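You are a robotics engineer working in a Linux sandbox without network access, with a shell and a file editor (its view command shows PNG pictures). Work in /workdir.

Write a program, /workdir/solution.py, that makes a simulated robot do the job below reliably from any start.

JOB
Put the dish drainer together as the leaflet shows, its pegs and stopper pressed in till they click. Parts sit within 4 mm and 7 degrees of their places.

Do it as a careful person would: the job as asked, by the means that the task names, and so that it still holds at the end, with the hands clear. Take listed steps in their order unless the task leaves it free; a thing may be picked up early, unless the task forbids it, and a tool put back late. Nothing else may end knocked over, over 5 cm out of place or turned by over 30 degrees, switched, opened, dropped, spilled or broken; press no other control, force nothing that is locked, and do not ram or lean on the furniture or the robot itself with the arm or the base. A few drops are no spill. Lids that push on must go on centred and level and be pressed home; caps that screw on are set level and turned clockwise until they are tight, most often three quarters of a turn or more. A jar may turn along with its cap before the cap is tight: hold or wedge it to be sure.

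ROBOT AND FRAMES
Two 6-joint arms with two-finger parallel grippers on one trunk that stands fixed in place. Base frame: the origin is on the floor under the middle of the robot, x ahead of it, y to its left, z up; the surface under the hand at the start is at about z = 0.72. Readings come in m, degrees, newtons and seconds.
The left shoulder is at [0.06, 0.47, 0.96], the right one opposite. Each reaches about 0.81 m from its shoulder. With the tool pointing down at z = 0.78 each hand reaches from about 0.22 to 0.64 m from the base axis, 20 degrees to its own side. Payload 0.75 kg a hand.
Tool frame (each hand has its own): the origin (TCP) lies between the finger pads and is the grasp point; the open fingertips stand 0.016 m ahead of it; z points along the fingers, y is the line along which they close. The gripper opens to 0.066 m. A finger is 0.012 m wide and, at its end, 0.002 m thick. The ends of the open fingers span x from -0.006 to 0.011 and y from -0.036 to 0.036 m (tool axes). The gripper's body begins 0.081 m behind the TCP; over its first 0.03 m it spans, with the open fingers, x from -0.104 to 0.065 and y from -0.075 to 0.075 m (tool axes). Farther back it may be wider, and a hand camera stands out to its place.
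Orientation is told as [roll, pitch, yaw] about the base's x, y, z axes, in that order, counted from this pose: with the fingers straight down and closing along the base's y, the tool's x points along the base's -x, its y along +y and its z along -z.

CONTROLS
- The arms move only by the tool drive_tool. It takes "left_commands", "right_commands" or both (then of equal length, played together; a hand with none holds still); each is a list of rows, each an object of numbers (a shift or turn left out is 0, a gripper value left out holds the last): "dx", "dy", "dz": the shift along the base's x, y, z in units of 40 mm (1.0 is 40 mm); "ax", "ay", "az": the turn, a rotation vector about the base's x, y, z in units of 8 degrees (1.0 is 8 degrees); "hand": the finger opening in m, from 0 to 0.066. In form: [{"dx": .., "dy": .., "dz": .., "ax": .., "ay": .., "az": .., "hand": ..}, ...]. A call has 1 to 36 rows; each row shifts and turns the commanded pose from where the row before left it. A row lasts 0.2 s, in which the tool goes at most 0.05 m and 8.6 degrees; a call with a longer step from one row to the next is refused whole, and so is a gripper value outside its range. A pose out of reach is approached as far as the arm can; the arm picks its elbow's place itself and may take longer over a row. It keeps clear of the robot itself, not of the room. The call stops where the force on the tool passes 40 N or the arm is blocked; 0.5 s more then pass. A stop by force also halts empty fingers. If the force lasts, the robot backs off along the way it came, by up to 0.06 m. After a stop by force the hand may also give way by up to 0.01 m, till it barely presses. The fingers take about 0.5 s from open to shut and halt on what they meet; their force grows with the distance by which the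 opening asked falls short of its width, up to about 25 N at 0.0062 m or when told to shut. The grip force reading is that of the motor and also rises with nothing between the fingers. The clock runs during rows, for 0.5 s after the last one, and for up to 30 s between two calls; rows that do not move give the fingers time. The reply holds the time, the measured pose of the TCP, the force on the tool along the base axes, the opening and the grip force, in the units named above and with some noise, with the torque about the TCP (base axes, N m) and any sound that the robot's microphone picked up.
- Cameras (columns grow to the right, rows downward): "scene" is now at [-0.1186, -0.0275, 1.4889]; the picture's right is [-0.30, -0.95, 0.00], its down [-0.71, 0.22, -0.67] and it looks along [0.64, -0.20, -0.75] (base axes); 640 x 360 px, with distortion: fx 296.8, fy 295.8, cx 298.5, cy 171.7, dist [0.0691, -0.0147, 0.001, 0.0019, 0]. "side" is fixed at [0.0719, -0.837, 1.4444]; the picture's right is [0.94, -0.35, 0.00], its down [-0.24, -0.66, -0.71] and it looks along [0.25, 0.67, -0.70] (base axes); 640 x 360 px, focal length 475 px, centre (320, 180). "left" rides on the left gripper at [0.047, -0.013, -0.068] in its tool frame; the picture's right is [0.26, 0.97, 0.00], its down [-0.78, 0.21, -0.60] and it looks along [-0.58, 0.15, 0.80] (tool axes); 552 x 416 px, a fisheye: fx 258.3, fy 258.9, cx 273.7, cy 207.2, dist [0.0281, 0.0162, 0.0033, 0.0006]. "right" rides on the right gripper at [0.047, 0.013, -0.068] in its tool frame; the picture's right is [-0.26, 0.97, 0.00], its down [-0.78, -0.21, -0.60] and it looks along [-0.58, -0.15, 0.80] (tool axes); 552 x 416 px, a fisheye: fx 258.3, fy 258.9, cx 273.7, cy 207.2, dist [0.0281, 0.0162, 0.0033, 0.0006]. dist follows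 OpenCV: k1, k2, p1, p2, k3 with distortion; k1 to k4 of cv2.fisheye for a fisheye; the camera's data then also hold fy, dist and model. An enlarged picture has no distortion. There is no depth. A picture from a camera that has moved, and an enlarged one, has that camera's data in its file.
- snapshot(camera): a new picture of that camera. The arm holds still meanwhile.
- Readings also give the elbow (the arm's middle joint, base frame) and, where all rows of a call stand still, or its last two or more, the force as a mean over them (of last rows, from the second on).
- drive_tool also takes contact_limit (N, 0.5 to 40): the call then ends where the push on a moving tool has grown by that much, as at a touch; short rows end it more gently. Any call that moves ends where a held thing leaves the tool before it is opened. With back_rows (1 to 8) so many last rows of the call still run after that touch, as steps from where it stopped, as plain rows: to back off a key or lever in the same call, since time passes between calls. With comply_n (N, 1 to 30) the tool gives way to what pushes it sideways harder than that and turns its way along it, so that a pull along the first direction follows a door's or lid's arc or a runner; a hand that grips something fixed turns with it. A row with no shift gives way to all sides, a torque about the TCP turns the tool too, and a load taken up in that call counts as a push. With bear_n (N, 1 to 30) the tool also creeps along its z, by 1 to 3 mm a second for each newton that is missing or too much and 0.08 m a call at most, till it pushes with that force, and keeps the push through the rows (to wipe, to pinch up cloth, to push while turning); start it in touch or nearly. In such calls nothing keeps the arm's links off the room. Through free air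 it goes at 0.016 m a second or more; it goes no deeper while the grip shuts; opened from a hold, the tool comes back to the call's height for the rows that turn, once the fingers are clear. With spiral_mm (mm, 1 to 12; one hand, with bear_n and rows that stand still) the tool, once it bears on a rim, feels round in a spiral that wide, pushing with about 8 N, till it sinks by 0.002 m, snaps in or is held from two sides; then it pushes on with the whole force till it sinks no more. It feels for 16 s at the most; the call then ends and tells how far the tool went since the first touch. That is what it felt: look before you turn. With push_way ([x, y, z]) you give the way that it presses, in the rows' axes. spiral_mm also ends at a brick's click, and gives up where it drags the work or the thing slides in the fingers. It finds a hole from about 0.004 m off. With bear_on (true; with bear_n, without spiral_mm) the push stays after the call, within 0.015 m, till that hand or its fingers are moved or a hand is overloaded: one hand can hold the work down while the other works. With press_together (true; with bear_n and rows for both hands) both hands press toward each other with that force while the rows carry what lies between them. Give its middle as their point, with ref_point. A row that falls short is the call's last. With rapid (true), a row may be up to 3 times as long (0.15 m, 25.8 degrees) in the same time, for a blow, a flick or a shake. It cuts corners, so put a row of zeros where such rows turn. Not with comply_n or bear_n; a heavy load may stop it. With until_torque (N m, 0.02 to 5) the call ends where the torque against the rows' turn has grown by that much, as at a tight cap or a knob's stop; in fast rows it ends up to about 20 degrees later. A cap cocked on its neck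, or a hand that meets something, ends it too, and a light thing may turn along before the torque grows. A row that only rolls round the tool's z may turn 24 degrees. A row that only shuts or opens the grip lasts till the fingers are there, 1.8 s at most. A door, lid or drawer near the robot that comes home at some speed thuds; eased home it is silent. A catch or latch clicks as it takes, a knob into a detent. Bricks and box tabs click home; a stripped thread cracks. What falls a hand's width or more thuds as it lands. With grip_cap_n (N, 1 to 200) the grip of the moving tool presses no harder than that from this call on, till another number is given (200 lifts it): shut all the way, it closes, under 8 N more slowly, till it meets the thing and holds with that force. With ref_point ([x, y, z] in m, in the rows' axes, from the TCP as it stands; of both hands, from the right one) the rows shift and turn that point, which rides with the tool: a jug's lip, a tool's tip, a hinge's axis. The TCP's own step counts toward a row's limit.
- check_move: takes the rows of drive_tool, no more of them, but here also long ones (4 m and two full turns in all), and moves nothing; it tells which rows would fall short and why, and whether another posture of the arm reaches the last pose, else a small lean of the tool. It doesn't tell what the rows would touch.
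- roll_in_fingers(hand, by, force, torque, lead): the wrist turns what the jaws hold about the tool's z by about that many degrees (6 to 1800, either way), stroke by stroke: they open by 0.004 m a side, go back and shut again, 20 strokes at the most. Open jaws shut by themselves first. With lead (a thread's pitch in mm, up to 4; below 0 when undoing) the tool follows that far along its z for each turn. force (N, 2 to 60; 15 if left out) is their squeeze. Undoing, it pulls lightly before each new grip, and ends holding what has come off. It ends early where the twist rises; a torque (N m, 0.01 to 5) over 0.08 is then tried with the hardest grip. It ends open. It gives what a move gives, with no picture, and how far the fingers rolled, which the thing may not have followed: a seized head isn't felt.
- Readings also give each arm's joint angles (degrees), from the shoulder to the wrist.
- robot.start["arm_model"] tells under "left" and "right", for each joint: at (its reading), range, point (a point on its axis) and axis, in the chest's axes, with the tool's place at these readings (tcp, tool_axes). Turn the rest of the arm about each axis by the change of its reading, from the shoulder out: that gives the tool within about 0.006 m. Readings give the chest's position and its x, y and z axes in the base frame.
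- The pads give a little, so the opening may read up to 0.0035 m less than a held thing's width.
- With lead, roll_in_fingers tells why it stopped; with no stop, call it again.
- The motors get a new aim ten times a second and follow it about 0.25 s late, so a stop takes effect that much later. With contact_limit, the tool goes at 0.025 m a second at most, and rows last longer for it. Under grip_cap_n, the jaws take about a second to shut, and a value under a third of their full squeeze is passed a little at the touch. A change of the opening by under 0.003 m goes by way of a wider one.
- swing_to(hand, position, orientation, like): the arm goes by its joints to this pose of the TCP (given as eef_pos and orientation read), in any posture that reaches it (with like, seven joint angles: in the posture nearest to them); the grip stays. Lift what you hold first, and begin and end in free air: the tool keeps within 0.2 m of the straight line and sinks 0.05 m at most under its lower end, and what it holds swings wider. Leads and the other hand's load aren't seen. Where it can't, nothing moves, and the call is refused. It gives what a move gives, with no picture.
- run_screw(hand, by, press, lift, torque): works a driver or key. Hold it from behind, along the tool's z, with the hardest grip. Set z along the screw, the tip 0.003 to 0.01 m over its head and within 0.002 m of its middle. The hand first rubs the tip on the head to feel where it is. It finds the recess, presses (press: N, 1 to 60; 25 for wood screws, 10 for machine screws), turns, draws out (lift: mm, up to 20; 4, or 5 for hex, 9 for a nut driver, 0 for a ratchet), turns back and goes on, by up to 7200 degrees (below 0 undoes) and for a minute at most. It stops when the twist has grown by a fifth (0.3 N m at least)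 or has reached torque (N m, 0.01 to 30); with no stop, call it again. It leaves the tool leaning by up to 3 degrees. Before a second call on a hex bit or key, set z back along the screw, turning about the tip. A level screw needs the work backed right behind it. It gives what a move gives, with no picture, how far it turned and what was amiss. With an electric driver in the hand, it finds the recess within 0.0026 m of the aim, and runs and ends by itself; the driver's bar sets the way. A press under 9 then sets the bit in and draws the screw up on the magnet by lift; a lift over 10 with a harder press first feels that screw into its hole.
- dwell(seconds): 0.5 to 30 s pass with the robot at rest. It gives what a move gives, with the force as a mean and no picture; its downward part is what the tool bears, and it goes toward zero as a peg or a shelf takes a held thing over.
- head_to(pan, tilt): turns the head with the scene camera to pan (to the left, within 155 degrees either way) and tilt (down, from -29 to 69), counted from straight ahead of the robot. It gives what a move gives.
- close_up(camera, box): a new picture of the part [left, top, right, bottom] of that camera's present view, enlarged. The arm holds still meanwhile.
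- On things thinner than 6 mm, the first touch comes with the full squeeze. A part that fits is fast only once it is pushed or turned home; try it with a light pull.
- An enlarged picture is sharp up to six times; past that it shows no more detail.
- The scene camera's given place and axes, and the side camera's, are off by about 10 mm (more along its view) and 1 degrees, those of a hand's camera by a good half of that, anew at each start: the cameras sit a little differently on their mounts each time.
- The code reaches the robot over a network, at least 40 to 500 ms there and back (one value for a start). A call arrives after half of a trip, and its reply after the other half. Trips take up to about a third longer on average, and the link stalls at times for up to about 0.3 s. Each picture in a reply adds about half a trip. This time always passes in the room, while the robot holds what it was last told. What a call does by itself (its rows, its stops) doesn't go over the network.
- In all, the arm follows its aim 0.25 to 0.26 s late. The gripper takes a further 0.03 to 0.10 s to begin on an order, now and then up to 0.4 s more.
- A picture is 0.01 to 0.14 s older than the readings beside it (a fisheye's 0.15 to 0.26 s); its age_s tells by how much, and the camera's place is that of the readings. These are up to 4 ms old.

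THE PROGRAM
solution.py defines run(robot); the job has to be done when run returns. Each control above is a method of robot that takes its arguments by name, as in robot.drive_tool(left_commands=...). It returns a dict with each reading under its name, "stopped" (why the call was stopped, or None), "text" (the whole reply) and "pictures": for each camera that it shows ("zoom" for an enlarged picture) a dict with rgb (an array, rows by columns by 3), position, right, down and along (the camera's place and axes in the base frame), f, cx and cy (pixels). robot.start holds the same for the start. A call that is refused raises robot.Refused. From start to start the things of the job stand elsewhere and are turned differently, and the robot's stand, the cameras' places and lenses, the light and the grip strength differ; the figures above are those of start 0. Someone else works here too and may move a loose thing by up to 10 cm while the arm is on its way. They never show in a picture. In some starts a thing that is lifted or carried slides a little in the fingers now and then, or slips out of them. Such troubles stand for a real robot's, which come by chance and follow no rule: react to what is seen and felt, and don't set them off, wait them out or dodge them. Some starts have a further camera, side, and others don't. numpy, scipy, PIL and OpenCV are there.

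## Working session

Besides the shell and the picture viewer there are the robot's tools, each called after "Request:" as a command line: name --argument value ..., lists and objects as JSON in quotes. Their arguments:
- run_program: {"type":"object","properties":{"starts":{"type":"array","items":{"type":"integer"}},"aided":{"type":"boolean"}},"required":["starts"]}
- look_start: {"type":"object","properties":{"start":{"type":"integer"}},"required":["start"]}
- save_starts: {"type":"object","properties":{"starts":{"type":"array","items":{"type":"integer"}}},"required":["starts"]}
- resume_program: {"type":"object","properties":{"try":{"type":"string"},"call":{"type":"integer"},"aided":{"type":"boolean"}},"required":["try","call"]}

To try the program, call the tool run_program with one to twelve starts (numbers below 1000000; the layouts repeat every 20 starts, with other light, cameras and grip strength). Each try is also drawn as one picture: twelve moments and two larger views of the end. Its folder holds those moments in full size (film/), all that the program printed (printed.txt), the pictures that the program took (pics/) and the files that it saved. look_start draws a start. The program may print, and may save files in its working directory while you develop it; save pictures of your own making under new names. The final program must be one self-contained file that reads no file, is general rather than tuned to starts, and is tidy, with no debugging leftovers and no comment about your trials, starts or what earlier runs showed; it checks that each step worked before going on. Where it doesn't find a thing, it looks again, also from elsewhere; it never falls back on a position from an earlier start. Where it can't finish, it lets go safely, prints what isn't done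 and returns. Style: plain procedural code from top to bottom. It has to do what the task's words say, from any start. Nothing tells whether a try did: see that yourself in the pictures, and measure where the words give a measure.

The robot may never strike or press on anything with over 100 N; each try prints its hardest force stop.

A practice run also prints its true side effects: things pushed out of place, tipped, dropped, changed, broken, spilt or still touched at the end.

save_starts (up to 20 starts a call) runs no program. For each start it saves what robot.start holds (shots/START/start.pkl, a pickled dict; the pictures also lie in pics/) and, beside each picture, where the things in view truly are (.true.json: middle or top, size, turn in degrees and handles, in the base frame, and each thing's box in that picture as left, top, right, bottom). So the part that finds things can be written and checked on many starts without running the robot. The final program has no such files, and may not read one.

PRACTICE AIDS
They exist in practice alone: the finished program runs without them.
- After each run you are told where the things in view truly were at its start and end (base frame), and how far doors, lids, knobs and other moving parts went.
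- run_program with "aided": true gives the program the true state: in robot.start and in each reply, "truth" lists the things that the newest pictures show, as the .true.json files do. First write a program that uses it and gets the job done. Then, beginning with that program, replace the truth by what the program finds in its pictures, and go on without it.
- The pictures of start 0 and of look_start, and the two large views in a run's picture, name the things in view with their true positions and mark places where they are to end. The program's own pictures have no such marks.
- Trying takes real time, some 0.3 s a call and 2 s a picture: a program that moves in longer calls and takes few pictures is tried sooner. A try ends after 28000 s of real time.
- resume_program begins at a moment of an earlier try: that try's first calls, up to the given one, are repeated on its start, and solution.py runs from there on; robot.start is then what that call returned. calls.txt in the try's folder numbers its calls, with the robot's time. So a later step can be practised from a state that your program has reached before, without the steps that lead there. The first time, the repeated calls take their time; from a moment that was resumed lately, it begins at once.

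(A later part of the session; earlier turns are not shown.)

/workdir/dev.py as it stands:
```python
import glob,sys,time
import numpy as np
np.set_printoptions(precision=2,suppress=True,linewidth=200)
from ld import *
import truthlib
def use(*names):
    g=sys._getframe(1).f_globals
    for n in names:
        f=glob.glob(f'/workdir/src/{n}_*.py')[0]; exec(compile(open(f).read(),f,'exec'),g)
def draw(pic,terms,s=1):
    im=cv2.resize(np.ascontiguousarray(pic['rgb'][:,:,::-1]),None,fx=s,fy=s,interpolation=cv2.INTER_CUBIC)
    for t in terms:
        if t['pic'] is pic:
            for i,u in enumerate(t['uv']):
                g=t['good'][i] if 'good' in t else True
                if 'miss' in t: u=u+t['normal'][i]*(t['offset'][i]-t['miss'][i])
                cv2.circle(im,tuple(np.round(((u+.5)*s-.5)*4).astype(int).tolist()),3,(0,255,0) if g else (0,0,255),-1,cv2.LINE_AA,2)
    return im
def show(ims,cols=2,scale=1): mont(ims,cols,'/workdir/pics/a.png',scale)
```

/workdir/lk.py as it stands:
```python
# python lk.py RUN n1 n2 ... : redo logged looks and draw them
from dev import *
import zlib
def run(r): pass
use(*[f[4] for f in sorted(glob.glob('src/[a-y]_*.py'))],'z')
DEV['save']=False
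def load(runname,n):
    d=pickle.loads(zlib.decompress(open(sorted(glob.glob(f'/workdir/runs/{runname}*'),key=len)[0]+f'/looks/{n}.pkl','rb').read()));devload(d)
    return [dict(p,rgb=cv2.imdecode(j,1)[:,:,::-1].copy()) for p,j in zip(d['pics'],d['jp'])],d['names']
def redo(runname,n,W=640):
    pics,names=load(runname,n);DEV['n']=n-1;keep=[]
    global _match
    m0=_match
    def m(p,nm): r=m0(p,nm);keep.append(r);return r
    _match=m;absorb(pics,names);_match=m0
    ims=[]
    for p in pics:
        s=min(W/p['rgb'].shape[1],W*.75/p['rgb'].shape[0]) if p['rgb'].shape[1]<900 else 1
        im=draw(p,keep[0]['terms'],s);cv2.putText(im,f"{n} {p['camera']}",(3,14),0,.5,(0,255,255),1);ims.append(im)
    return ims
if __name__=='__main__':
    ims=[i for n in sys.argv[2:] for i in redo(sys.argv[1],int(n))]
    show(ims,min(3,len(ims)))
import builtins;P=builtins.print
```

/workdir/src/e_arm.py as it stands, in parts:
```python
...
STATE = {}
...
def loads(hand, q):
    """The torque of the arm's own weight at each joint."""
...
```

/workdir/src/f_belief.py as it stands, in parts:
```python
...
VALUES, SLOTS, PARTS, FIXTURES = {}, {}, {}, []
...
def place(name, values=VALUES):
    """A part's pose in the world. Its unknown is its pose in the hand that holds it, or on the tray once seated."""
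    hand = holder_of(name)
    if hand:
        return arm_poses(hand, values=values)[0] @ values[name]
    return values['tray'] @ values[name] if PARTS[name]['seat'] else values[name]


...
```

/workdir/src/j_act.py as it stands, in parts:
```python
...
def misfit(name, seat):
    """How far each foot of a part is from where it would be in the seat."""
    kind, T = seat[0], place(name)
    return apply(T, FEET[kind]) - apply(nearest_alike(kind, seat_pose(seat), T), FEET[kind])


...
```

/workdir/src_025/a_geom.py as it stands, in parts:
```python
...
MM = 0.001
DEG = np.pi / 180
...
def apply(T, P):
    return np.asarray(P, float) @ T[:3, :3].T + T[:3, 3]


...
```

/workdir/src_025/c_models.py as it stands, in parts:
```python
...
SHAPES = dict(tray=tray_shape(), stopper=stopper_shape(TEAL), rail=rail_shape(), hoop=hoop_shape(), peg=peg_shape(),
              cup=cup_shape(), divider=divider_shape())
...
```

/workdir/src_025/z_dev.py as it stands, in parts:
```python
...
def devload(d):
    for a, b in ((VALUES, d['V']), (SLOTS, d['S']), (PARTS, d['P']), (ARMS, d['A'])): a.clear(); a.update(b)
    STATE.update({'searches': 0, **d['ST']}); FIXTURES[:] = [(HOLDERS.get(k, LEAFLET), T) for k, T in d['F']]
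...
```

View /workdir/pics/a.png

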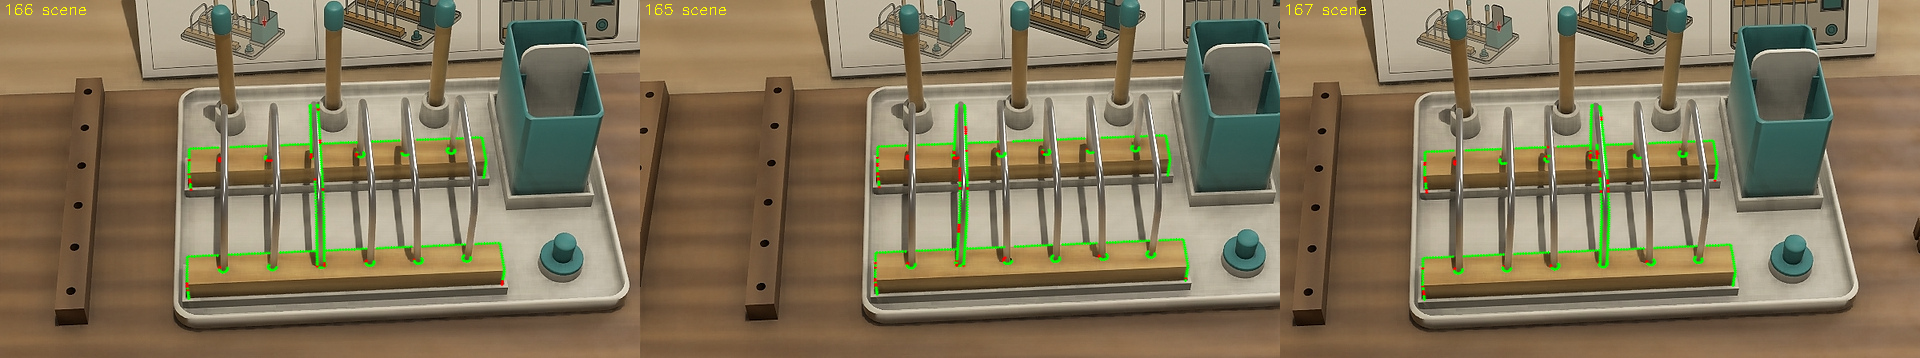

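```bash
cd /workdir && cat > t5.py <<'E'
from lk import *
for n in (164,165,166,167):
    pics,names=load('025_start307',n);nm=names[-1];seat=PARTS[nm]['seat']
    P(nm,seat,(misfit(nm,seat)/MM).ravel(),place(nm)[:2,2]/DEG, np.sqrt(np.diag(STATE['cov'])[SLOTS[nm]])/np.repeat([MM,DEG],3))
    load('025_start307',n+1);seat2=PARTS[nm]['seat'];P('   ->',seat2,(misfit(nm,seat)/MM).ravel(),place(nm)[:2,2]/DEG)
E
python t5.py; grep -n "SEATED hoop" runs/025_start307/out.txt;  awk '/hoop., 5/{f=1} f' runs/025_start302/out.txt | cut -c1-200 | head -90
```

```text
hoop 3 ('hoop', 5) [ 1.05  0.15 -0.04  1.05  0.08  0.38] [-0.24 -2.49] [1.18 1.18 0.64 1.17 1.17 1.17]
   -> ('hoop', 5) [ 1.06  0.87 -0.01  1.06  0.53  0.4 ] [-0.24 -3.39]
hoop 4 ('hoop', 4) [-0.49  0.21  0.04 -0.49  0.29 -0.16] [ 0.12 -2.79] [1.18 1.18 0.64 1.17 1.17 1.17]
   -> ('hoop', 4) [-0.44  0.99 -0.08 -0.44  0.75 -0.07] [-0.01 -3.83]
hoop 2 ('hoop', 3) [-0.06 -0.2  -0.39 -0.06 -0.26  0.04] [-0.25 -1.78] [1.18 1.18 0.64 1.17 1.17 1.17]
   -> None [-0.    0.31 -0.4  -0.11 -4.39 -0.05] [-0.19  0.29]
hoop 6 ('hoop', 2) [ 0.81 -0.67 -0.21  0.81 -0.27 -0.22] [0.01 0.14] [1.18 1.18 0.64 1.17 1.17 1.17]
   -> ('hoop', 2) [ 0.8  -0.66 -0.41  0.79 -0.29 -0.25] [-0.09  0.29]
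162:[226 430s] SEATED hoop 1 [ 0.9 -0.8  0.1  0.9 -0.9  0. ] tilt [0.1 0.4] tray [ 0.2 -0. ] 0.1
189:[261 483s] SEATED hoop 5 [-0.  -0.6 -0.8 -0.  -0.3 -1.2] tilt [0.3 2.8] tray [ 0.  -0.1] 0.1
219:[301 549s] SEATED hoop 6 [ 0.7 -0.5 -0.1  0.7 -0.1 -0.1] tilt [0.  0.1] tray [-0.  -0.1] 0.1
247:[336 601s] SEATED hoop 2 [-0.1 -0.  -0.3 -0.1 -0.1  0.1] tilt [-0.2 -1.8] tray [-0.  -0.1] 0.1
274:[372 650s] SEATED hoop 4 [-0.5  0.4  0.1 -0.5  0.5 -0.1] tilt [ 0.1 -2.8] tray [-0.   0.1] 0.1
304:[411 705s] SEATED hoop 3 [ 1.   0.3 -0.   1.   0.3  0.4] tilt [-0.2 -2.5] tray [-0.   0.1] 0.1
[359 762s] ===== ('hoop', 5)
[360 762s] L102 s:cup1=311/350 odd 0.3   0.1s
[360 762s] PICK left hoop 2 cost 0.8 [ 0.  0. 95.] z [ 0.31  0.   -0.95] at [105.26 280.31   1.04] axis [ 0.04 -0.    1.  ]
[364 772s] L103 l:hoop2=165/224 s:rail2=52/60 s:hoop2=192/212 odd 1.8 l1.5mm/0.40  0.4s
[366 776s] L104 l:hoop2=162/213 odd 1.0 l0.6mm/0.15  0.1s
[367 780s] peck [-0.02 -0.36 -1.24]
[368 780s] L105 l:hoop2=159/188 odd 0.9 l0.4mm/0.11  0.1s
[369 782s] fingers left 0 -> 3.8
[371 786s] L106 l:hoop2=103/124 odd 0.6 l0.6mm/0.14  0.2s
[371 786s] held 
[371 786s] ===== ('hoop', 5)
[371 786s] INSERT left hoop 2 z [-0.01 -0.34 -0.94] q [-34.  46.  63. -19.  60. -30.]
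[372 790s] drive_tool HEARD None STOPPED stopped in row 10 (left hand): the held thing left the tool; the commanded pose is now the measured one
[372 790s] PRINT Trouble: the left arm was stopped: stopped in row 10 (left hand): the held thing left the tool; the commanded pose is now the measured one
[372 790s] RECOVER
[373 792s] fingers left 21 -> 20.8
[375 796s] fingers right 66 -> 65.9
[378 806s] SWING moved left [-2.8  -3.42  4.41 -1.08  0.95 -0.41]
[380 815s] ===== ('hoop', 5)
[381 815s] L107 s:cup1=309/350 odd 0.3   0.1s
[393 815s] survey 3
[393 815s] surveyed; missing []
[393 815s] PICK left hoop 2 cost 17.5 [-50.   0.  55.] z [-0.19 -0.06 -0.98] at [ 36.33 213.2    5.53] axis [ 0.14  0.99 -0.09]
[397 859s] L108 l:rail2=200/254 l:rail1=9/9 l:hoop2=99/189 s:rail2=69/78 s:rail1=72/80 s:hoop2=89/190 odd 3.9 l0.1mm/0.03 rail 2:HIDDEN rail 1:HIDDEN hoop 2:AMISS 2.0s
[397 859s] L109 l:rail2=200/254 l:rail1=9/9 l:hoop2=51/89 s:rail2=69/78 s:rail1=71/80 s:hoop2=76/136 odd 1.2 l1.2mm/0.34  0.9s
[399 866s] L110 l:hoop2=57/107 odd 0.9 l0.4mm/0.12  0.1s
[400 870s] peck [-0.59  0.03 -0.97]
[401 870s] L111 l:hoop2=61/114 odd 0.4 l0.6mm/0.05  0.2s
[402 875s] peck [0.36 0.21 2.66]
[403 875s] L112 l:hoop2=65/118 odd 0.5 l0.3mm/0.03  0.1s
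[404 879s] peck [-0.37  1.03 -1.54]
[405 879s] L113 l:hoop2=62/122 odd 0.4 l0.2mm/0.07  0.1s
[406 881s] fingers left 0 -> 0.0
[406 881s] PRINT Trouble: the left hand has missed the hoop 2
[406 881s] RECOVER
[407 883s] fingers left 17 -> 17.0
[410 893s] ===== ('hoop', 5)
[411 893s] L114 s:cup1=309/350 odd 0.1   0.1s
[411 893s] PICK left hoop 2 cost 17.4 [-50.   0.  55.] z [-0.22 -0.12 -0.97] at [ 30.   213.25  13.45] axis [ 0.19  0.97 -0.16]
[415 912s] L115 l:hoop2=17/81 s:rail2=69/78 s:rail1=73/81 s:hoop2=48/153 odd 0.5 l0.3mm/0.08 rail 2:HIDDEN rail 1:HIDDEN hoop 2:AMISS 1.3s
[415 912s] L116 l:hoop2=38/54 s:rail2=69/78 s:rail1=73/81 s:hoop2=65/135 odd 3.2 l0.3mm/0.10  1.2s
[415 912s] PRINT Trouble: the hoop 2 has been moved
[415 912s] RECOVER
[417 922s] ===== ('hoop', 5)
[418 922s] L117 s:cup1=308/350 odd 0.1   0.1s
[418 922s] PICK left hoop 2 cost 21.5 [-50.   0.  20.] z [-0.35 -0.03 -0.94] at [ 12.75 219.53  32.57] axis [ 0.53  0.68 -0.5 ]
[422 947s] L118 l:hoop2=48/129 s:rail2=76/84 s:hoop2=55/137 odd 0.9 l0.0mm/0.01 rail 2:HIDDEN hoop 2:AMISS 1.0s
[422 947s] L119 l:hoop2=51/128 s:rail2=76/84 s:hoop2=67/133 odd 0.8 l0.0mm/0.00 rail 2:HIDDEN hoop 2:AMISS 0.7s
[422 947s] L120 l:hoop2=55/129 s:rail2=74/84 s:hoop2=68/136 odd 0.6 l0.0mm/0.00 rail 2:HIDDEN hoop 2:AMISS 1.0s
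[422 947s] L121 l:hoop2=61/130 s:rail2=75/84 s:hoop2=63/138 odd 0.8 l0.0mm/0.00 rail 2:HIDDEN hoop 2:AMISS 0.7s
[422 947s] PRINT Trouble: the hoop 2 is not where it was
[422 947s] RECOVER
[423 953s] fingers left 17 -> 17.2
[423 953s] PRINT Trouble: the left arm cannot reach there
[423 953s] RECOVER
[424 954s] fingers left 17 -> 17.2
[424 954s] PRINT Trouble: the left arm cannot reach there
[424 954s] PRINT GAVE UP ('hoop', 5)
[426 961s] ===== ('peg', 1)
[427 961s] L122 s:cup1=308/350 odd 0.1   0.1s
[439 961s] survey 4
[439 961s] surveyed; missing []
[439 961s] PICK right peg 3 cost 3.3 [  0.   0. 112.] z [ 0.22  0.84 -0.5 ] at [ -37.59 -342.98    0.02] axis [-0.   -0.01  1.  ]
[443 1006s] L123 r:cup1=120/136 r:peg2=77/80 r:peg3=102/120 s:cup1=249/301 s:peg2=110/125 s:peg3=114/120 odd 2.5 r3.6mm/0.67  1.0s
[445 1011s] L124 r:peg3=99/120 odd 0.4 r0.6mm/0.09  0.2s
[446 1015s] peck [-0.04 -0.25  0.45]
[447 1015s] L125 r:peg3=105/119 odd 0.5 r0.6mm/0.09  0.2s
[448 1018s] fingers right 0 -> 12.5
[450 1021s] L126 r:peg3=122/142 odd 0.3 r0.4mm/0.09  0.3s
[450 1021s] held 
[450 1021s] ===== ('peg', 1)
[450 1021s] INSERT right peg 3 z [ 0.43  0.75 -0.51] q [ 32.  61.  49.  66.  27. 106.]
[457 1039s] L127 r:tray=20/61 r:peg3=121/137 s:tray=172/215 s:rail2=160/171 s:peg3=83/121 l:tray=200/350 l:rail2=128/138 l:peg3=74/107 odd 5.9 l4.1mm/1.66 r3.4mm/0.44  2.5s
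[457 1039s] held [ 3.1 -2.5 33.5] tilt [-0.1  1. ]
[457 1039s] slant [0.07 0.29 1.  ]
[458 1047s] peck [ 0.4 -0.7 22.4] tilt [0.1 0.3]
[461 1047s] L128 r:tray=29/57 r:peg3=123/139 s:tray=154/192 s:rail2=164/175 s:peg3=70/122 l:tray=181/334 l:rail2=122/126 l:peg3=82/101 odd 1.8 l0.2mm/0.04 r1.0mm/0.15  3.0s
[461 1047s] held [ 1.4 -0.5 24.2] tilt [-0.   0.2]
[462 1056s] PECK [-1.2 -0.4 15.3] tilt [ 0.3 -0.2]
[463 1058s] push 1.0 [ 0.3  0.2 13.7] tilt [-0.2 -0. ] [-9.9, -5.9, 6.4]
[464 1061s] push 1.0 [ 0.6 -0.1 13.3] tilt [-0.3  0.2] [-10.0, -6.6, 6.7]
[465 1063s] push 3.0 [-1.6 -2.9  6.9] tilt [-0.2  1.2] [-4.3, -1.4, 6.0]
[466 1065s] push 3.0 [1.  0.3 6.6] tilt [-0.7  0.2] [-8.9, -3.8, 8.4]
[467 1068s] push 5.0 [ 1.  -2.3  4.3] tilt [-1.1  1. ] [1.1, 2.6, 7.9]
[468 1070s] drive_tool HEARD snap STOPPED None
[468 1070s] push 5.0 [ 1.2 -2.7  1.2] tilt [-1.4  1.2] [-7.2, -3.4, 10.0]
[470 1073s] fingers right 28 -> 28.0
[471 1076s] SEATED peg 3 [-0.  0.  0.] tilt [0. 0.] tray [-0.5 -0.5] 0.2
[471 1076s] ===== ('peg', 2)
[472 1076s] L129 s:cup1=311/350 odd 0.4   0.1s
```

```bash
cd /workdir && python lk.py 025_start302 108 109 113 115; python - <<'E'
from lk import *
for n in (108,110,113,114,115,118,122):
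    D=pickle.loads(zlib.decompress(open(f'runs/025_start302/looks/{n}.pkl','rb').read()))
    devload(D)
    P(n,[(np.array(t['centre'])*1000-[535,-30,730],t['yaw'],t['tilt'],t['foot_top_z']) for t in D['truth'] if t['name']=='plate hoop' and (t['tilt']>10)], apply(place('hoop 2'),SHAPES['hoop']['middle'])/MM, place('hoop 2')[:3,2])
E
```

```text
[0 0s] L108 l:rail2=190/254 l:rail1=10/10 l:hoop2=101/189 s:rail2=68/78 s:rail1=71/80 s:hoop2=86/190 odd 3.9 l0.1mm/0.03 rail 2:HIDDEN rail 1:HIDDEN hoop 2:AMISS 3.2s
[0 0s] L109 l:rail2=190/254 l:rail1=9/9 l:hoop2=51/88 s:rail2=69/78 s:rail1=71/80 s:hoop2=79/136 odd 1.2 l1.2mm/0.33  1.8s
[0 0s] L113 l:hoop2=61/122 odd 0.4 l0.2mm/0.06  0.2s
[0 0s] L115 l:hoop2=25/75 s:rail2=69/78 s:rail1=72/81 s:hoop2=78/143 odd 2.5 l0.3mm/0.08 rail 2:HIDDEN rail 1:HIDDEN hoop 2:AMISS 3.1s
108 [(array([ 34., 259.,  14.]), -107.0, 90, [0.729, 0.76])] [ 43.34 261.24   1.1 ] [ 0.14  0.99 -0.09]
110 [(array([ 34., 259.,  14.]), -107.0, 90, [0.729, 0.76])] [ 40.31 261.04   3.65] [ 0.18  0.97 -0.14]
113 [(array([ 34., 259.,  14.]), -107.0, 90, [0.729, 0.76])] [ 39.52 260.54   5.19] [ 0.19  0.97 -0.16]
114 [(array([-51., 309.,  13.]), -141.0, 90, [0.729, 0.756])] [ 39.34 260.44   5.55] [ 0.19  0.97 -0.16]
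115 [(array([-51., 309.,  13.]), -141.0, 90, [0.729, 0.756])] [ 39.34 260.44   5.55] [ 0.19  0.97 -0.16]
118 [(array([-51., 309.,  13.]), -141.0, 90, [0.729, 0.756])] [ 38.64 252.9    8.23] [ 0.53  0.68 -0.5 ]
122 [(array([-51., 309.,  13.]), -141.0, 90, [0.729, 0.756])] [ 38.64 252.9    8.23] [ 0.53  0.68 -0.5 ]
```

View /workdir/pics/a.png

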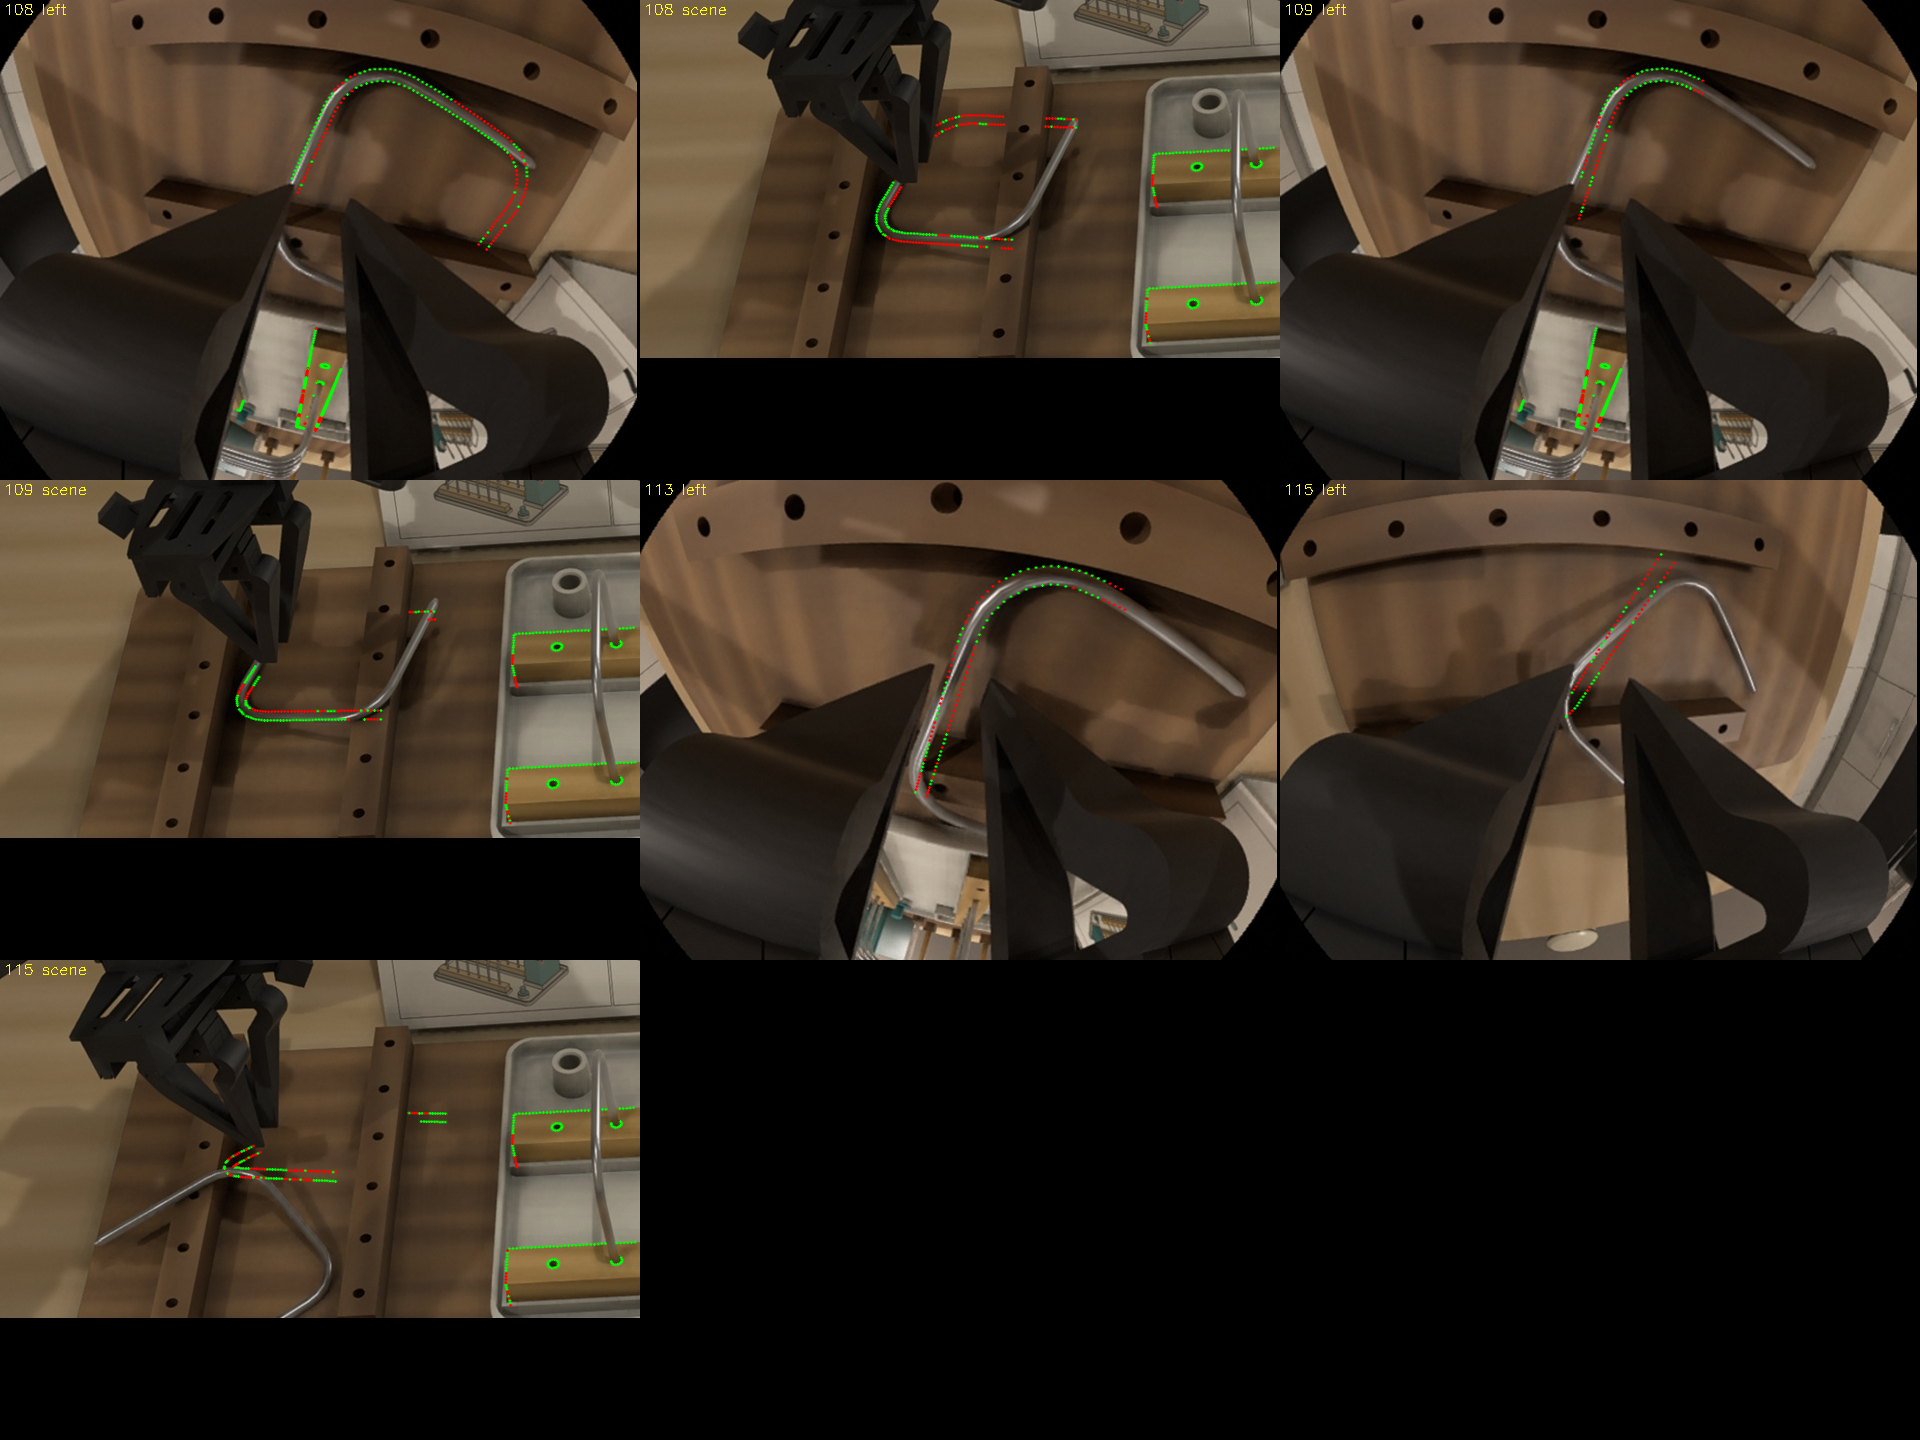

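```bash
cd /workdir && ls *.py; cat > t6.py <<'E'
from lk import *
for d in sorted(glob.glob('runs/0*')):
    for f in sorted(glob.glob(d+'/looks/s*.pkl')):
        if f.endswith('s1.pkl'): continue
        try: D=pickle.loads(zlib.decompress(open(f,'rb').read()))
        except Exception as e: continue
        miss=[n for n,p in D['P'].items() if not p['known']]
        odd=[(t['name'].split()[-1],(np.array(t['centre'])*1000).round().tolist(),t['yaw'],t['tilt']) for t in D.get('truth') or [] if t['tilt']>10 and t['name'].split()[-1] in('hoop','peg','divider','cup','rail')]
        P(d[5:],os.path.basename(f)[:-4],miss,odd[:4])
E
python t6.py
```

```text
an1.py
an2.py
an3.py
an4.py
an5.py
an6.py
an7.py
an8.py
ba2.py
ba_base.py
ba_f.py
ba_fing.py
ba_p.py
cal.py
cm.py
cr.py
cr2.py
dev.py
dg.py
dry.py
e1.py
e2.py
e3.py
e30.py
e31.py
e4.py
e5.py
e6.py
ed.py
exp1.py
exp2.py
exp3.py
exp4.py
explib.py
explib2.py
fd.py
fr.py
fr2.py
fr3.py
fr4.py
fr5.py
fr6.py
ins.py
jl.py
keys.py
kin.py
lc.py
ld.py
lk.py
mont.py
mos.py
mv.py
pk.py
pl.py
plan.py
q.py
rd.py
reg.py
sba.py
simstart.py
solution.py
sv.py
t.py
t1.py
t2.py
t3.py
t4.py
t5.py
truthlib.py
tv.py
vis0.py
viscore.py
017_start200 s2 ['rail 2', 'hoop 5', 'hoop 6'] []
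017_start200 s3 ['rail 2', 'hoop 6'] []
017_start201 s2 [] []
018_start221 s2 ['peg 2'] []
018_start221 s3 ['peg 2'] [('peg', [628.0, 165.0, 727.0], 174.0, 89)]
018_start221 s4 ['peg 2'] [('peg', [628.0, 165.0, 727.0], 174.0, 89)]
018_start221 s5 ['peg 2'] [('peg', [628.0, 165.0, 727.0], 174.0, 89)]
018_start221 s6 ['peg 2'] [('peg', [628.0, 165.0, 727.0], 174.0, 89)]
018_start222 s2 ['stopper 1'] []
018_start222 s3 ['hoop 3'] [('hoop', [408.0, 93.0, 749.0], -79.0, 73)]
018_start222 s4 ['hoop 1'] [('hoop', [405.0, 95.0, 748.0], -82.0, 72), ('hoop', [500.0, 83.0, 800.0], -169.0, 54)]
018_start222 s5 ['hoop 1', 'hoop 3'] [('hoop', [405.0, 95.0, 748.0], -82.0, 72), ('hoop', [500.0, 83.0, 800.0], -169.0, 54)]
018_start223 s10 ['cup 1'] [('hoop', [489.0, 59.0, 798.0], 27.0, 90)]
018_start223 s2 ['rail 2'] []
018_start223 s3 ['rail 2'] []
018_start223 s4 ['rail 2'] []
018_start223 s5 ['rail 2'] []
018_start223 s6 ['hoop 4'] [('hoop', [483.0, 65.0, 798.0], 22.0, 90)]
018_start223 s7 ['cup 1'] [('hoop', [487.0, 64.0, 799.0], 28.0, 80)]
018_start223 s8 ['cup 1'] [('hoop', [489.0, 60.0, 798.0], 27.0, 90)]
018_start223 s9 ['cup 1'] [('hoop', [489.0, 60.0, 798.0], 27.0, 90)]
018_start227 s2 ['rail 1'] []
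018_start227 s3 ['hoop 3'] [('hoop', [283.0, 73.0, 733.0], -81.0, 102)]
018_start227 s4 ['hoop 5'] [('hoop', [282.0, 73.0, 733.0], -81.0, 102), ('hoop', [428.0, -46.0, 749.0], -12.0, 75)]
018_start227 s5 ['hoop 4'] [('hoop', [282.0, 73.0, 733.0], -81.0, 102), ('hoop', [428.0, -46.0, 749.0], -12.0, 75), ('hoop', [479.0, -17.0, 750.0], -1.0, 77)]
018_start227 s6 ['hoop 2'] [('hoop', [282.0, 73.0, 733.0], -81.0, 102), ('hoop', [428.0, -46.0, 749.0], -12.0, 75), ('hoop', [479.0, -17.0, 750.0], -1.0, 77), ('hoop', [575.0, 193.0, 792.0], -102.0, 20)]
018_start228 s2 ['cup 1'] []
018_start229 s2 ['cup 1'] []
018_start229 s3 ['cup 1'] []
018_start229 s4 ['cup 1'] []
018_start230 s2 ['peg 3'] [('hoop', [293.0, 574.0, 1082.0], -69.0, 67), ('peg', [622.0, 222.0, 736.0], -73.0, 90)]
018_start232 s2 ['hoop 5'] [('hoop', [599.0, 531.0, 722.0], 0.0, 90)]
018_start236 s2 ['hoop 3'] [('hoop', [396.0, 220.0, 761.0], 1.0, 90), ('cup', [421.0, -369.0, 772.0], -66.0, 12)]
018_start239 s2 ['peg 3'] [('peg', [568.0, 88.0, 727.0], 179.0, 89)]
018_start239 s3 ['peg 3'] [('peg', [568.0, 88.0, 727.0], 179.0, 89)]
018_start239 s4 ['peg 3'] [('peg', [568.0, 88.0, 727.0], 179.0, 89)]
018_start239 s5 ['peg 3'] [('peg', [568.0, 88.0, 727.0], 179.0, 89)]
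023_start241 s2 ['stopper 1'] []
023_start242 s2 ['stopper 1'] []
023_start242 s3 ['stopper 1'] []
023_start242 s4 ['stopper 1'] []
023_start242 s5 ['stopper 1'] []
023_start249 s2 ['cup 1'] []
023_start252 s2 ['cup 1'] []
023_start252 s3 ['cup 1'] []
023_start259 s2 ['rail 2'] [('rail', [209.0, 335.0, 732.0], -94.0, 90)]
023_start259 s3 ['rail 2'] [('rail', [209.0, 335.0, 732.0], -94.0, 90)]
023_start259 s4 ['rail 2'] [('rail', [209.0, 335.0, 732.0], -94.0, 90)]
024_start11 s2 ['rail 1'] []
024_start12 s2 ['divider 1'] [('divider', [654.0, -228.0, 731.0], -126.0, 90)]
024_start13 s2 ['peg 3'] [('peg', [603.0, -190.0, 736.0], -87.0, 90)]
024_start13 s3 ['peg 3'] [('peg', [603.0, -190.0, 736.0], -87.0, 90)]
024_start13 s4 ['peg 3'] [('peg', [603.0, -190.0, 736.0], -87.0, 90)]
024_start15 s2 ['cup 1'] []
024_start19 s2 ['hoop 3'] [('hoop', [380.0, 329.0, 778.0], -83.0, 12)]
024_start2 s2 ['peg 1'] [('peg', [698.0, -249.0, 732.0], -83.0, 95)]
024_start2 s3 ['peg 1'] [('peg', [698.0, -249.0, 732.0], -82.0, 95)]
024_start222 s2 ['peg 3'] [('peg', [423.0, -512.0, 727.0], -129.0, 89)]
024_start222 s3 ['peg 3'] [('peg', [423.0, -512.0, 727.0], -129.0, 89)]
024_start3 s2 ['peg 3'] [('peg', [126.0, -148.0, 53.0], 128.0, 89)]
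024_start4 s10 ['stopper 1'] [('rail', [569.0, 525.0, 732.0], -174.0, 90)]
024_start4 s2 ['stopper 1'] []
024_start4 s3 ['stopper 1'] []
024_start4 s4 ['stopper 1'] []
024_start4 s5 ['stopper 1'] []
024_start4 s6 ['stopper 1'] []
024_start4 s7 ['rail 2', 'stopper 1'] [('rail', [398.0, 258.0, 742.0], 91.0, 90)]
024_start4 s8 ['stopper 1'] [('rail', [369.0, 566.0, 732.0], -159.0, 90)]
024_start4 s9 ['stopper 1'] [('rail', [497.0, 526.0, 732.0], -175.0, 90)]
024_start5 s2 ['cup 1'] [('cup', [453.0, -450.0, 748.0], 65.0, 90)]
024_start5 s3 ['cup 1'] [('cup', [389.0, -438.0, 748.0], 54.0, 90)]
024_start6 s2 ['divider 1'] [('divider', [470.0, -183.0, 744.0], 109.0, 90)]
025_start302 s2 ['stopper 1'] []
025_start302 s3 ['hoop 2'] [('hoop', [569.0, 229.0, 744.0], -107.0, 90)]
025_start302 s4 ['hoop 2'] [('hoop', [484.0, 279.0, 743.0], -141.0, 90)]
025_start312 s2 ['cup 1'] []
025_start312 s3 ['cup 1'] []
025_start318 s2 ['stopper 1'] []
```

```bash
cd /workdir && cat src/d_vision.py
```

```text
# ---------------------------------------------------------------- fitting shapes to pictures

def camera_pose(pic):
    u, _, v = np.linalg.svd(np.array([pic['right'], pic['down'], pic['along']], float).T)
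    return pose(pic['position'], u @ v)


def project(pic, P):
    """Pixels of points given in the camera's frame."""
    x, y, z = P[..., 0], P[..., 1], P[..., 2]
    if pic.get('model') == 'fisheye':
        k = pic['dist']
        r = np.hypot(x, y) + 1e-12
        t = np.arctan2(r, z)
        s = t * (1 + t ** 2 * (k[0] + t ** 2 * (k[1] + t ** 2 * (k[2] + t ** 2 * k[3])))) / r
        a, b = x * s, y * s
    else:
        z = np.maximum(z, 1e-3)
        a, b = x / z, y / z
        if pic.get('dist') is not None:
            k1, k2, p1, p2, k3 = pic['dist']
            r = np.minimum(a * a + b * b, 3.0)
            s = 1 + r * (k1 + r * (k2 + r * k3))
            a, b = (a * s + 2 * p1 * a * b + p2 * (r + 2 * a * a),
                    b * s + p1 * (r + 2 * b * b) + 2 * p2 * a * b)
    return np.stack([pic['f'] * a + pic['cx'] - .5, pic.get('fy', pic['f']) * b + pic['cy'] - .5], -1)


def in_picture(pic, uv, margin=4):
    height, width = pic['rgb'].shape[:2]
    inside = ((uv > margin) & (uv < np.array([width, height]) - 1 - margin)).all(-1)
    if pic.get('model') == 'fisheye':
        inside &= np.linalg.norm(uv - [pic['cx'], pic['cy']], axis=-1) < 1.08 * pic['f']
    return inside


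def hues(rgb):
    """Brightness, and how teal and how yellow, along the last axis."""
    r, g, b = rgb[..., 0], rgb[..., 1], rgb[..., 2]
    total = r + g + b + 25
    return total, (g + b - 2 * r) / total, (r + g - 2 * b) / total


def smoothed(pic):
    if 'smooth' not in pic:
        pic['smooth'] = cv2.GaussianBlur(np.asarray(pic['rgb'], np.float32), (0, 0), .7)
    return pic['smooth']


def thinned(rows, most):
    return rows[np.linspace(0, len(rows) - 1, min(len(rows), most)).astype(int)]


def is_mark(rows):
    return (rows[:, 6:9] == rows[:, 9:12]).all(1)


def visible_samples(pic, camera, things, k, most):
    """The edge samples of things[k] that this picture should show."""
    body, T = things[k]
    rows = body['edges']
    eye = apply(inv(T), camera[:3, 3])
    view = unit(eye - rows[:, :3])
    a, b = (rows[:, 6:9] * view).sum(1), (rows[:, 9:12] * view).sum(1)
    keep = np.where(is_mark(rows), a > .15, a * b < 0) & (abs((rows[:, 3:6] * view).sum(1)) < .997)
    rows = rows[keep & ((rows[:, 15] != STEP) | ((rows[:, 12:15] * view).sum(1) < .25))]
    rows[rows[:, 15] == STEP, 15] = LIGHT
    rows = thinned(rows[in_picture(pic, project(pic, apply(inv(camera) @ T, rows[:, :3])))], 2 * most)
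    rows = rows[~blocked(body, eye, rows[:, :3], np.where(is_mark(rows) | (rows[:, 15] == CREASE), .999, 1e3), -.25 * MM)]
    rows[rows[:, 15] == CREASE, 15] = PLAIN
    sight = apply(T, body['middle']) - camera[:3, 3]
    for j, (other, U) in enumerate(things):
        offset = apply(U, other['middle']) - camera[:3, 3]
        nearest = sight * np.clip(offset @ sight / (sight @ sight), 0, 1)
        if j != k and len(rows) and np.linalg.norm(offset - nearest) < other['radius'] + body['radius']:
            to_other = inv(U) @ T
            rows = rows[~blocked(other, apply(to_other, eye), apply(to_other, rows[:, :3]), .995, other['slack'])]
    return thinned(rows, most)


def view_motions(scene, n, wanted):
    """For each camera and wanted thing: the derivatives of the thing's pose in the camera's frame."""
    def views(x):
        cameras, things = scene(x)
        return {(i, k): inv(camera) @ things[k][1] for i, camera in enumerate(cameras) for k in wanted}

    now, moved = views(np.zeros(n)), [views(1e-3 * e) for e in np.eye(n)]
    return {key: np.array([(m[key] - now[key])[:3] for m in moved]) / 1e-3 for key in now}


def edge_terms(pics, cameras, things, motions, most):
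    """For each picture and wanted thing: pixels, normals and the pixels' derivatives."""
    terms = []
    for (i, k), motion in motions.items():
        pic, view = pics[i], inv(cameras[i]) @ things[k][1]
        rows = visible_samples(pic, cameras[i], things, k, most)
        if len(rows) < 3:
            continue
        points = apply(view, rows[:, :3])
        uv = project(pic, points)
        moved = project(pic, points + 1e-3 * (rows[:, :3] @ motion[:, :, :3].transpose(0, 2, 1) + motion[:, None, :, 3]))
        tangent, side = (project(pic, apply(view, rows[:, :3] + 1e-4 * rows[:, c:c + 3])) - uv for c in (3, 12))
        normal = unit(tangent)[:, ::-1] * [1, -1]
        normal *= np.where((normal * side).sum(1) < 0, -1, 1)[:, None]
        terms.append(dict(pic=pic, view=i, thing=k, rows=rows, uv=uv, normal=normal, kind=rows[:, 15].astype(int),
                          noise=np.hypot(.35, things[k][0]['blur'] * pic['f'] / np.linalg.norm(points, axis=1)),
                          J=(moved - uv) / 1e-3, slope=((moved - uv) * normal).sum(2).T / 1e-3))
    return terms


def edge_offsets(term, radius):
    """For each sample, the way to the best edge along its normal, and that edge's strength."""
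    uv, normal, kind = term['uv'], term['normal'], term['kind'][:, None]
    half = int(np.ceil(radius.max())) + 3
    d = np.arange(-half, half + 1)
    line = uv[:, None] + d[:, None] * normal[:, None]
    profile = 0
    for along in (-1.5, 0, 1.5):
        at = (line + along * (normal[:, ::-1] * [1, -1])[:, None]).astype(np.float32)
        profile = profile + cv2.remap(smoothed(term['pic']), at, None, cv2.INTER_LINEAR,
                                      borderMode=cv2.BORDER_REPLICATE) / 3
    total, teal, yellow = hues(profile)
    change = (profile[:, 3:-1] - profile[:, 1:-3]) / 2
    size = np.linalg.norm(change, axis=2) * 3 ** .5
    size = np.where(kind == LIGHT, np.maximum(change.sum(2), 0), size)
    teal, yellow = teal[:, 4:] - teal[:, :-4], yellow[:, 4:] - yellow[:, :-4]
    gate = np.select([kind == TEAL, kind == WOOD], [teal / .25, np.maximum(yellow / .06, .5)], 1)
    contrast = size / total[:, 2:-2]
    strength = (contrast / (contrast + .02) * np.clip(gate, 0, 1))[:, 1:-1]
    before, here, after = size[:, :-2], size[:, 1:-1], size[:, 2:]
    offset = d[3:-3] + np.clip((before - after) / (2 * (before - 2 * here + after) - 1e-9), -.5, .5)
    merit = strength * np.exp(-(offset / radius[:, None]) ** 2) * ((here > before) & (here >= after))
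    merit *= abs(offset) <= radius[:, None]
    best = np.arange(len(uv)), merit.argmax(1)
    return offset[best], np.where(merit[best] > 0, strength[best], 0)


def dark_dots(pic, shrink):
    """From 0 to a half: how much darker than all that lies round it a dot of a rail hole's size is."""
    brightness = hues(smoothed(pic))[0]
    radius = int(pic['f'] * 7 * MM / (1.0 if pic['camera'] == 'scene' else .35)) + 1
    ring = cv2.circle(np.zeros((2 * radius + 1,) * 2, np.uint8), (radius, radius), radius, 1)
    dots = np.clip(cv2.erode(brightness, ring) / brightness - 1.25, 0, .5)
    return cv2.dilate(dots, np.ones((shrink, shrink)))


def edge_maps(pic, kind, shrink):
    """Edge strength of one kind for twelve directions of the normal, in a smaller picture."""
    key = 'maps', kind, shrink
    if key not in pic:
        fine = max(1, shrink // 2)
        total, teal, yellow = hues(cv2.resize(smoothed(pic), None, fx=1 / fine, fy=1 / fine, interpolation=cv2.INTER_AREA))
        height, width = (np.array(total.shape) + 1) // 2
        cell = np.add.outer(np.arange(total.shape[0]) // 2 * width, np.arange(total.shape[1]) // 2)
        maps = np.zeros((12, height, width), np.float32)
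        layers = {LIGHT: [np.log(total)], TEAL: [teal * .4], WOOD: [yellow], GREY: [-yellow], PLAIN: [np.log(total), yellow]}
        if kind == SPOT:
            maps[:] = cv2.resize(dark_dots(pic, shrink), (int(width), int(height)), interpolation=cv2.INTER_AREA)
        for layer in layers.get(kind, []):
            size, heading = cv2.cartToPolar(cv2.Sobel(layer, -1, 1, 0) / 8, cv2.Sobel(layer, -1, 0, 1) / 8)
            edge = size > .003
            index = (heading[edge] * 6 / np.pi + .5).astype(int) % 12 * (height * width) + cell[edge]
            strength = (size[edge] - .003) / (size[edge] + .02) / 4
            np.maximum(maps, np.bincount(index, strength, maps.size).reshape(maps.shape), out=maps)
        if kind == PLAIN:
            maps = maps + np.roll(maps, 6, 0)
        maps = np.array([cv2.GaussianBlur(maps[k] + .4 * (maps[k - 1] + maps[k - 11]), (0, 0), .7) for k in range(12)])
        pic[key] = (np.sqrt(np.minimum(maps, 1)) * 255).astype(np.uint8)
    return pic[key]


def map_scores(term, steps, shrink):
    """The summed edge strength at a term's samples after each of these steps of the unknowns."""
    direction = np.round(np.arctan2(term['normal'][:, 1], term['normal'][:, 0]) * 6 / np.pi).astype(int) % 12
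    steps, score = np.c_[steps, np.ones(len(steps))].astype(np.float32), 0
    for kind in np.unique(term['kind']):
        maps, chosen = edge_maps(term['pic'], kind, shrink), term['kind'] == kind
        start = (term['uv'][chosen] + .5) / shrink - .5 + np.outer(direction[chosen], [0, maps.shape[1]])
        at = steps @ np.r_[term['J'][:, chosen] / shrink, [start]].reshape(steps.shape[1], -1).astype(np.float32)
        strength = cv2.remap(maps.reshape(-1, maps.shape[2]), at.reshape(len(steps), -1, 2), None, cv2.INTER_LINEAR)
        score = score + strength.sum(1) / 255
    return score


def rough_search(terms, x):
    """A random search round x, from coarse to fine, for the best overall match of edges."""
    slope = np.concatenate([t['slope'] for t in terms])
    strengths, axes = np.linalg.eigh(slope.T @ slope / len(slope))
    pixels = np.sqrt(np.maximum(strengths, 1e-9))
    shrink = int(2 ** np.clip(np.round(np.log2(pixels.max() / 3)), 1, 4))
    crowd = RNG.normal(size=(1500, len(x))) * 1.1 * (pixels > .4 * shrink) @ axes.T
    crowd[0] = 0
    while True:
        for narrow in (1.0, .6, .4):
            score = sum(map_scores(t, crowd, shrink) for t in terms) / len(slope)
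            best = crowd[np.argsort(.002 * ((x + crowd) ** 2).sum(1) - score)[:30]]
            step = np.minimum(narrow * shrink * .7 / pixels, .5 * narrow)
            crowd = np.r_[best, np.repeat(best, 10, 0) + RNG.normal(size=(300, len(x))) * step @ axes.T]
        if shrink <= 2:
            return x + best[0]
        shrink //= 2


def fit(pics, scene, root, wanted, rough=True, start=None):
    """Fits the unknowns of scene(x) -> (camera poses, things) to the pictures.

    root is the square root of their covariance beforehand. Gives x, its new root, and for each
    wanted thing how many of its samples lie on an edge and how many were looked at."""
    z = np.zeros(root.shape[1]) if start is None else np.linalg.lstsq(root, start, rcond=None)[0]
    motions = view_motions(lambda step: scene(root @ (z + step)), len(z), wanted)
    terms = edge_terms(pics, *scene(root @ z), motions, 130) if rough else []
    if terms:
        z = rough_search(terms, z)
    information = np.eye(len(z))
    for radius in (6, 4, 2.5, 2):
        terms = edge_terms(pics, *scene(root @ z), motions, 350)
        if not terms:
            break
        for t in terms:
            t['offset'], t['strength'] = edge_offsets(t, radius * t['noise'] / .45)
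        A, offset, strength, noise = (np.concatenate([t[k] for t in terms]) for k in ('slope', 'offset', 'strength', 'noise'))
        step = np.zeros(len(z))
        for width in (2.0, 1.4, 1.0, .7):
            miss = (offset - A @ step) / noise
            weight = .15 * strength ** 2 / noise ** 2 / (1 + (miss / (width * radius)) ** 2) ** 2
            information = A.T @ (A * weight[:, None]) + np.eye(len(z))
            step = np.linalg.solve(information, A.T @ (weight * offset) - z)
        z = z + step
        for t in terms:
            t['miss'] = t['offset'] - t['slope'] @ step
            t['good'] = (abs(t['miss']) < 2.2 * t['noise']) & (t['strength'] > .25)
    good, seen = (np.array([sum(count(t['good']) for t in terms if t['thing'] == k) for k in wanted])
                  for count in (np.count_nonzero, len))
    return dict(x=root @ z, z=z, root=root @ np.linalg.cholesky(np.linalg.inv(information)), odd=np.linalg.norm(z),
                good=good, seen=seen, share=good / np.maximum(seen, 1), terms=terms)


def weakest_way(terms):
    """That step of the unknowns, about a pixel long, which moves the least share of fitting samples; and this share."""
    slope, good, noise = (np.concatenate([t[key] for t in terms]) for key in ('slope', 'good', 'noise'))
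    weighted, floor = slope / noise[:, None], 30 * np.eye(slope.shape[1])
    shares, ways = eigh(weighted[good].T @ weighted[good] + floor, weighted.T @ weighted + floor)
    return ways[:, 0] / (np.percentile(abs(slope @ ways[:, 0]), 95) + 1e-9), shares[0]


def worth(result):
    return result['good'].sum() - 4 * result['odd']


def slid_along(pics, scene, root, wanted, result):
    """Long edges also fit a body that has slid along them, so this tries the other places where the rest may fit."""
    for _ in range(3 if result['terms'] else 0):
        way, share = weakest_way(result['terms'])
        if share > .35:
            break
        steps = np.outer(np.arange(-90, 91), way)
        score = sum(map_scores(t, steps, 2) for t in result['terms']) - 2 * np.linalg.norm(result['z'] + steps, axis=1)
        peaks = np.flatnonzero((score > np.roll(score, 1)) & (score >= np.roll(score, -1)))
        best = max((fit(pics, scene, root, wanted, False, root @ (result['z'] + steps[k]))
                    for k in peaks[np.argsort(-score[peaks])[:3]]), key=worth, default=result)
        if worth(best) < worth(result) + 15:
            break
        result = best
    return result


def mosaic(tiles):
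    """One wide picture from enlarged pictures of the same camera."""
    f = tiles[0]['f']
    low = np.min([[-t['cx'] * f / t['f'], -t['cy'] * f / t['f']] for t in tiles], 0)
    high = np.max([(np.array(t['rgb'].shape[1::-1]) - [t['cx'], t['cy']]) * f / t['f'] for t in tiles], 0)
    size = tuple(int(v) for v in high - low)
    total, weights = np.zeros((*size[::-1], 3), np.float32), np.zeros((*size[::-1], 1), np.float32)
    for t in tiles:
        s = f / t['f']
        M = np.c_[s * np.eye(2), -low - .5 - s * (np.array([t['cx'], t['cy']]) - .5)]
        rows, columns = (np.minimum(np.arange(n), np.arange(n)[::-1]) for n in t['rgb'].shape[:2])
        weight = cv2.warpAffine(np.minimum.outer(rows, columns).astype(np.float32), M, size)[..., None]
        total += weight * cv2.warpAffine(np.ascontiguousarray(t['rgb']), M, size, flags=cv2.INTER_CUBIC,
                                         borderMode=cv2.BORDER_REPLICATE)
        weights += weight
    return dict(tiles[0], rgb=(total / (weights + 1e-6)).astype(np.uint8), cx=-low[0], cy=-low[1])
```

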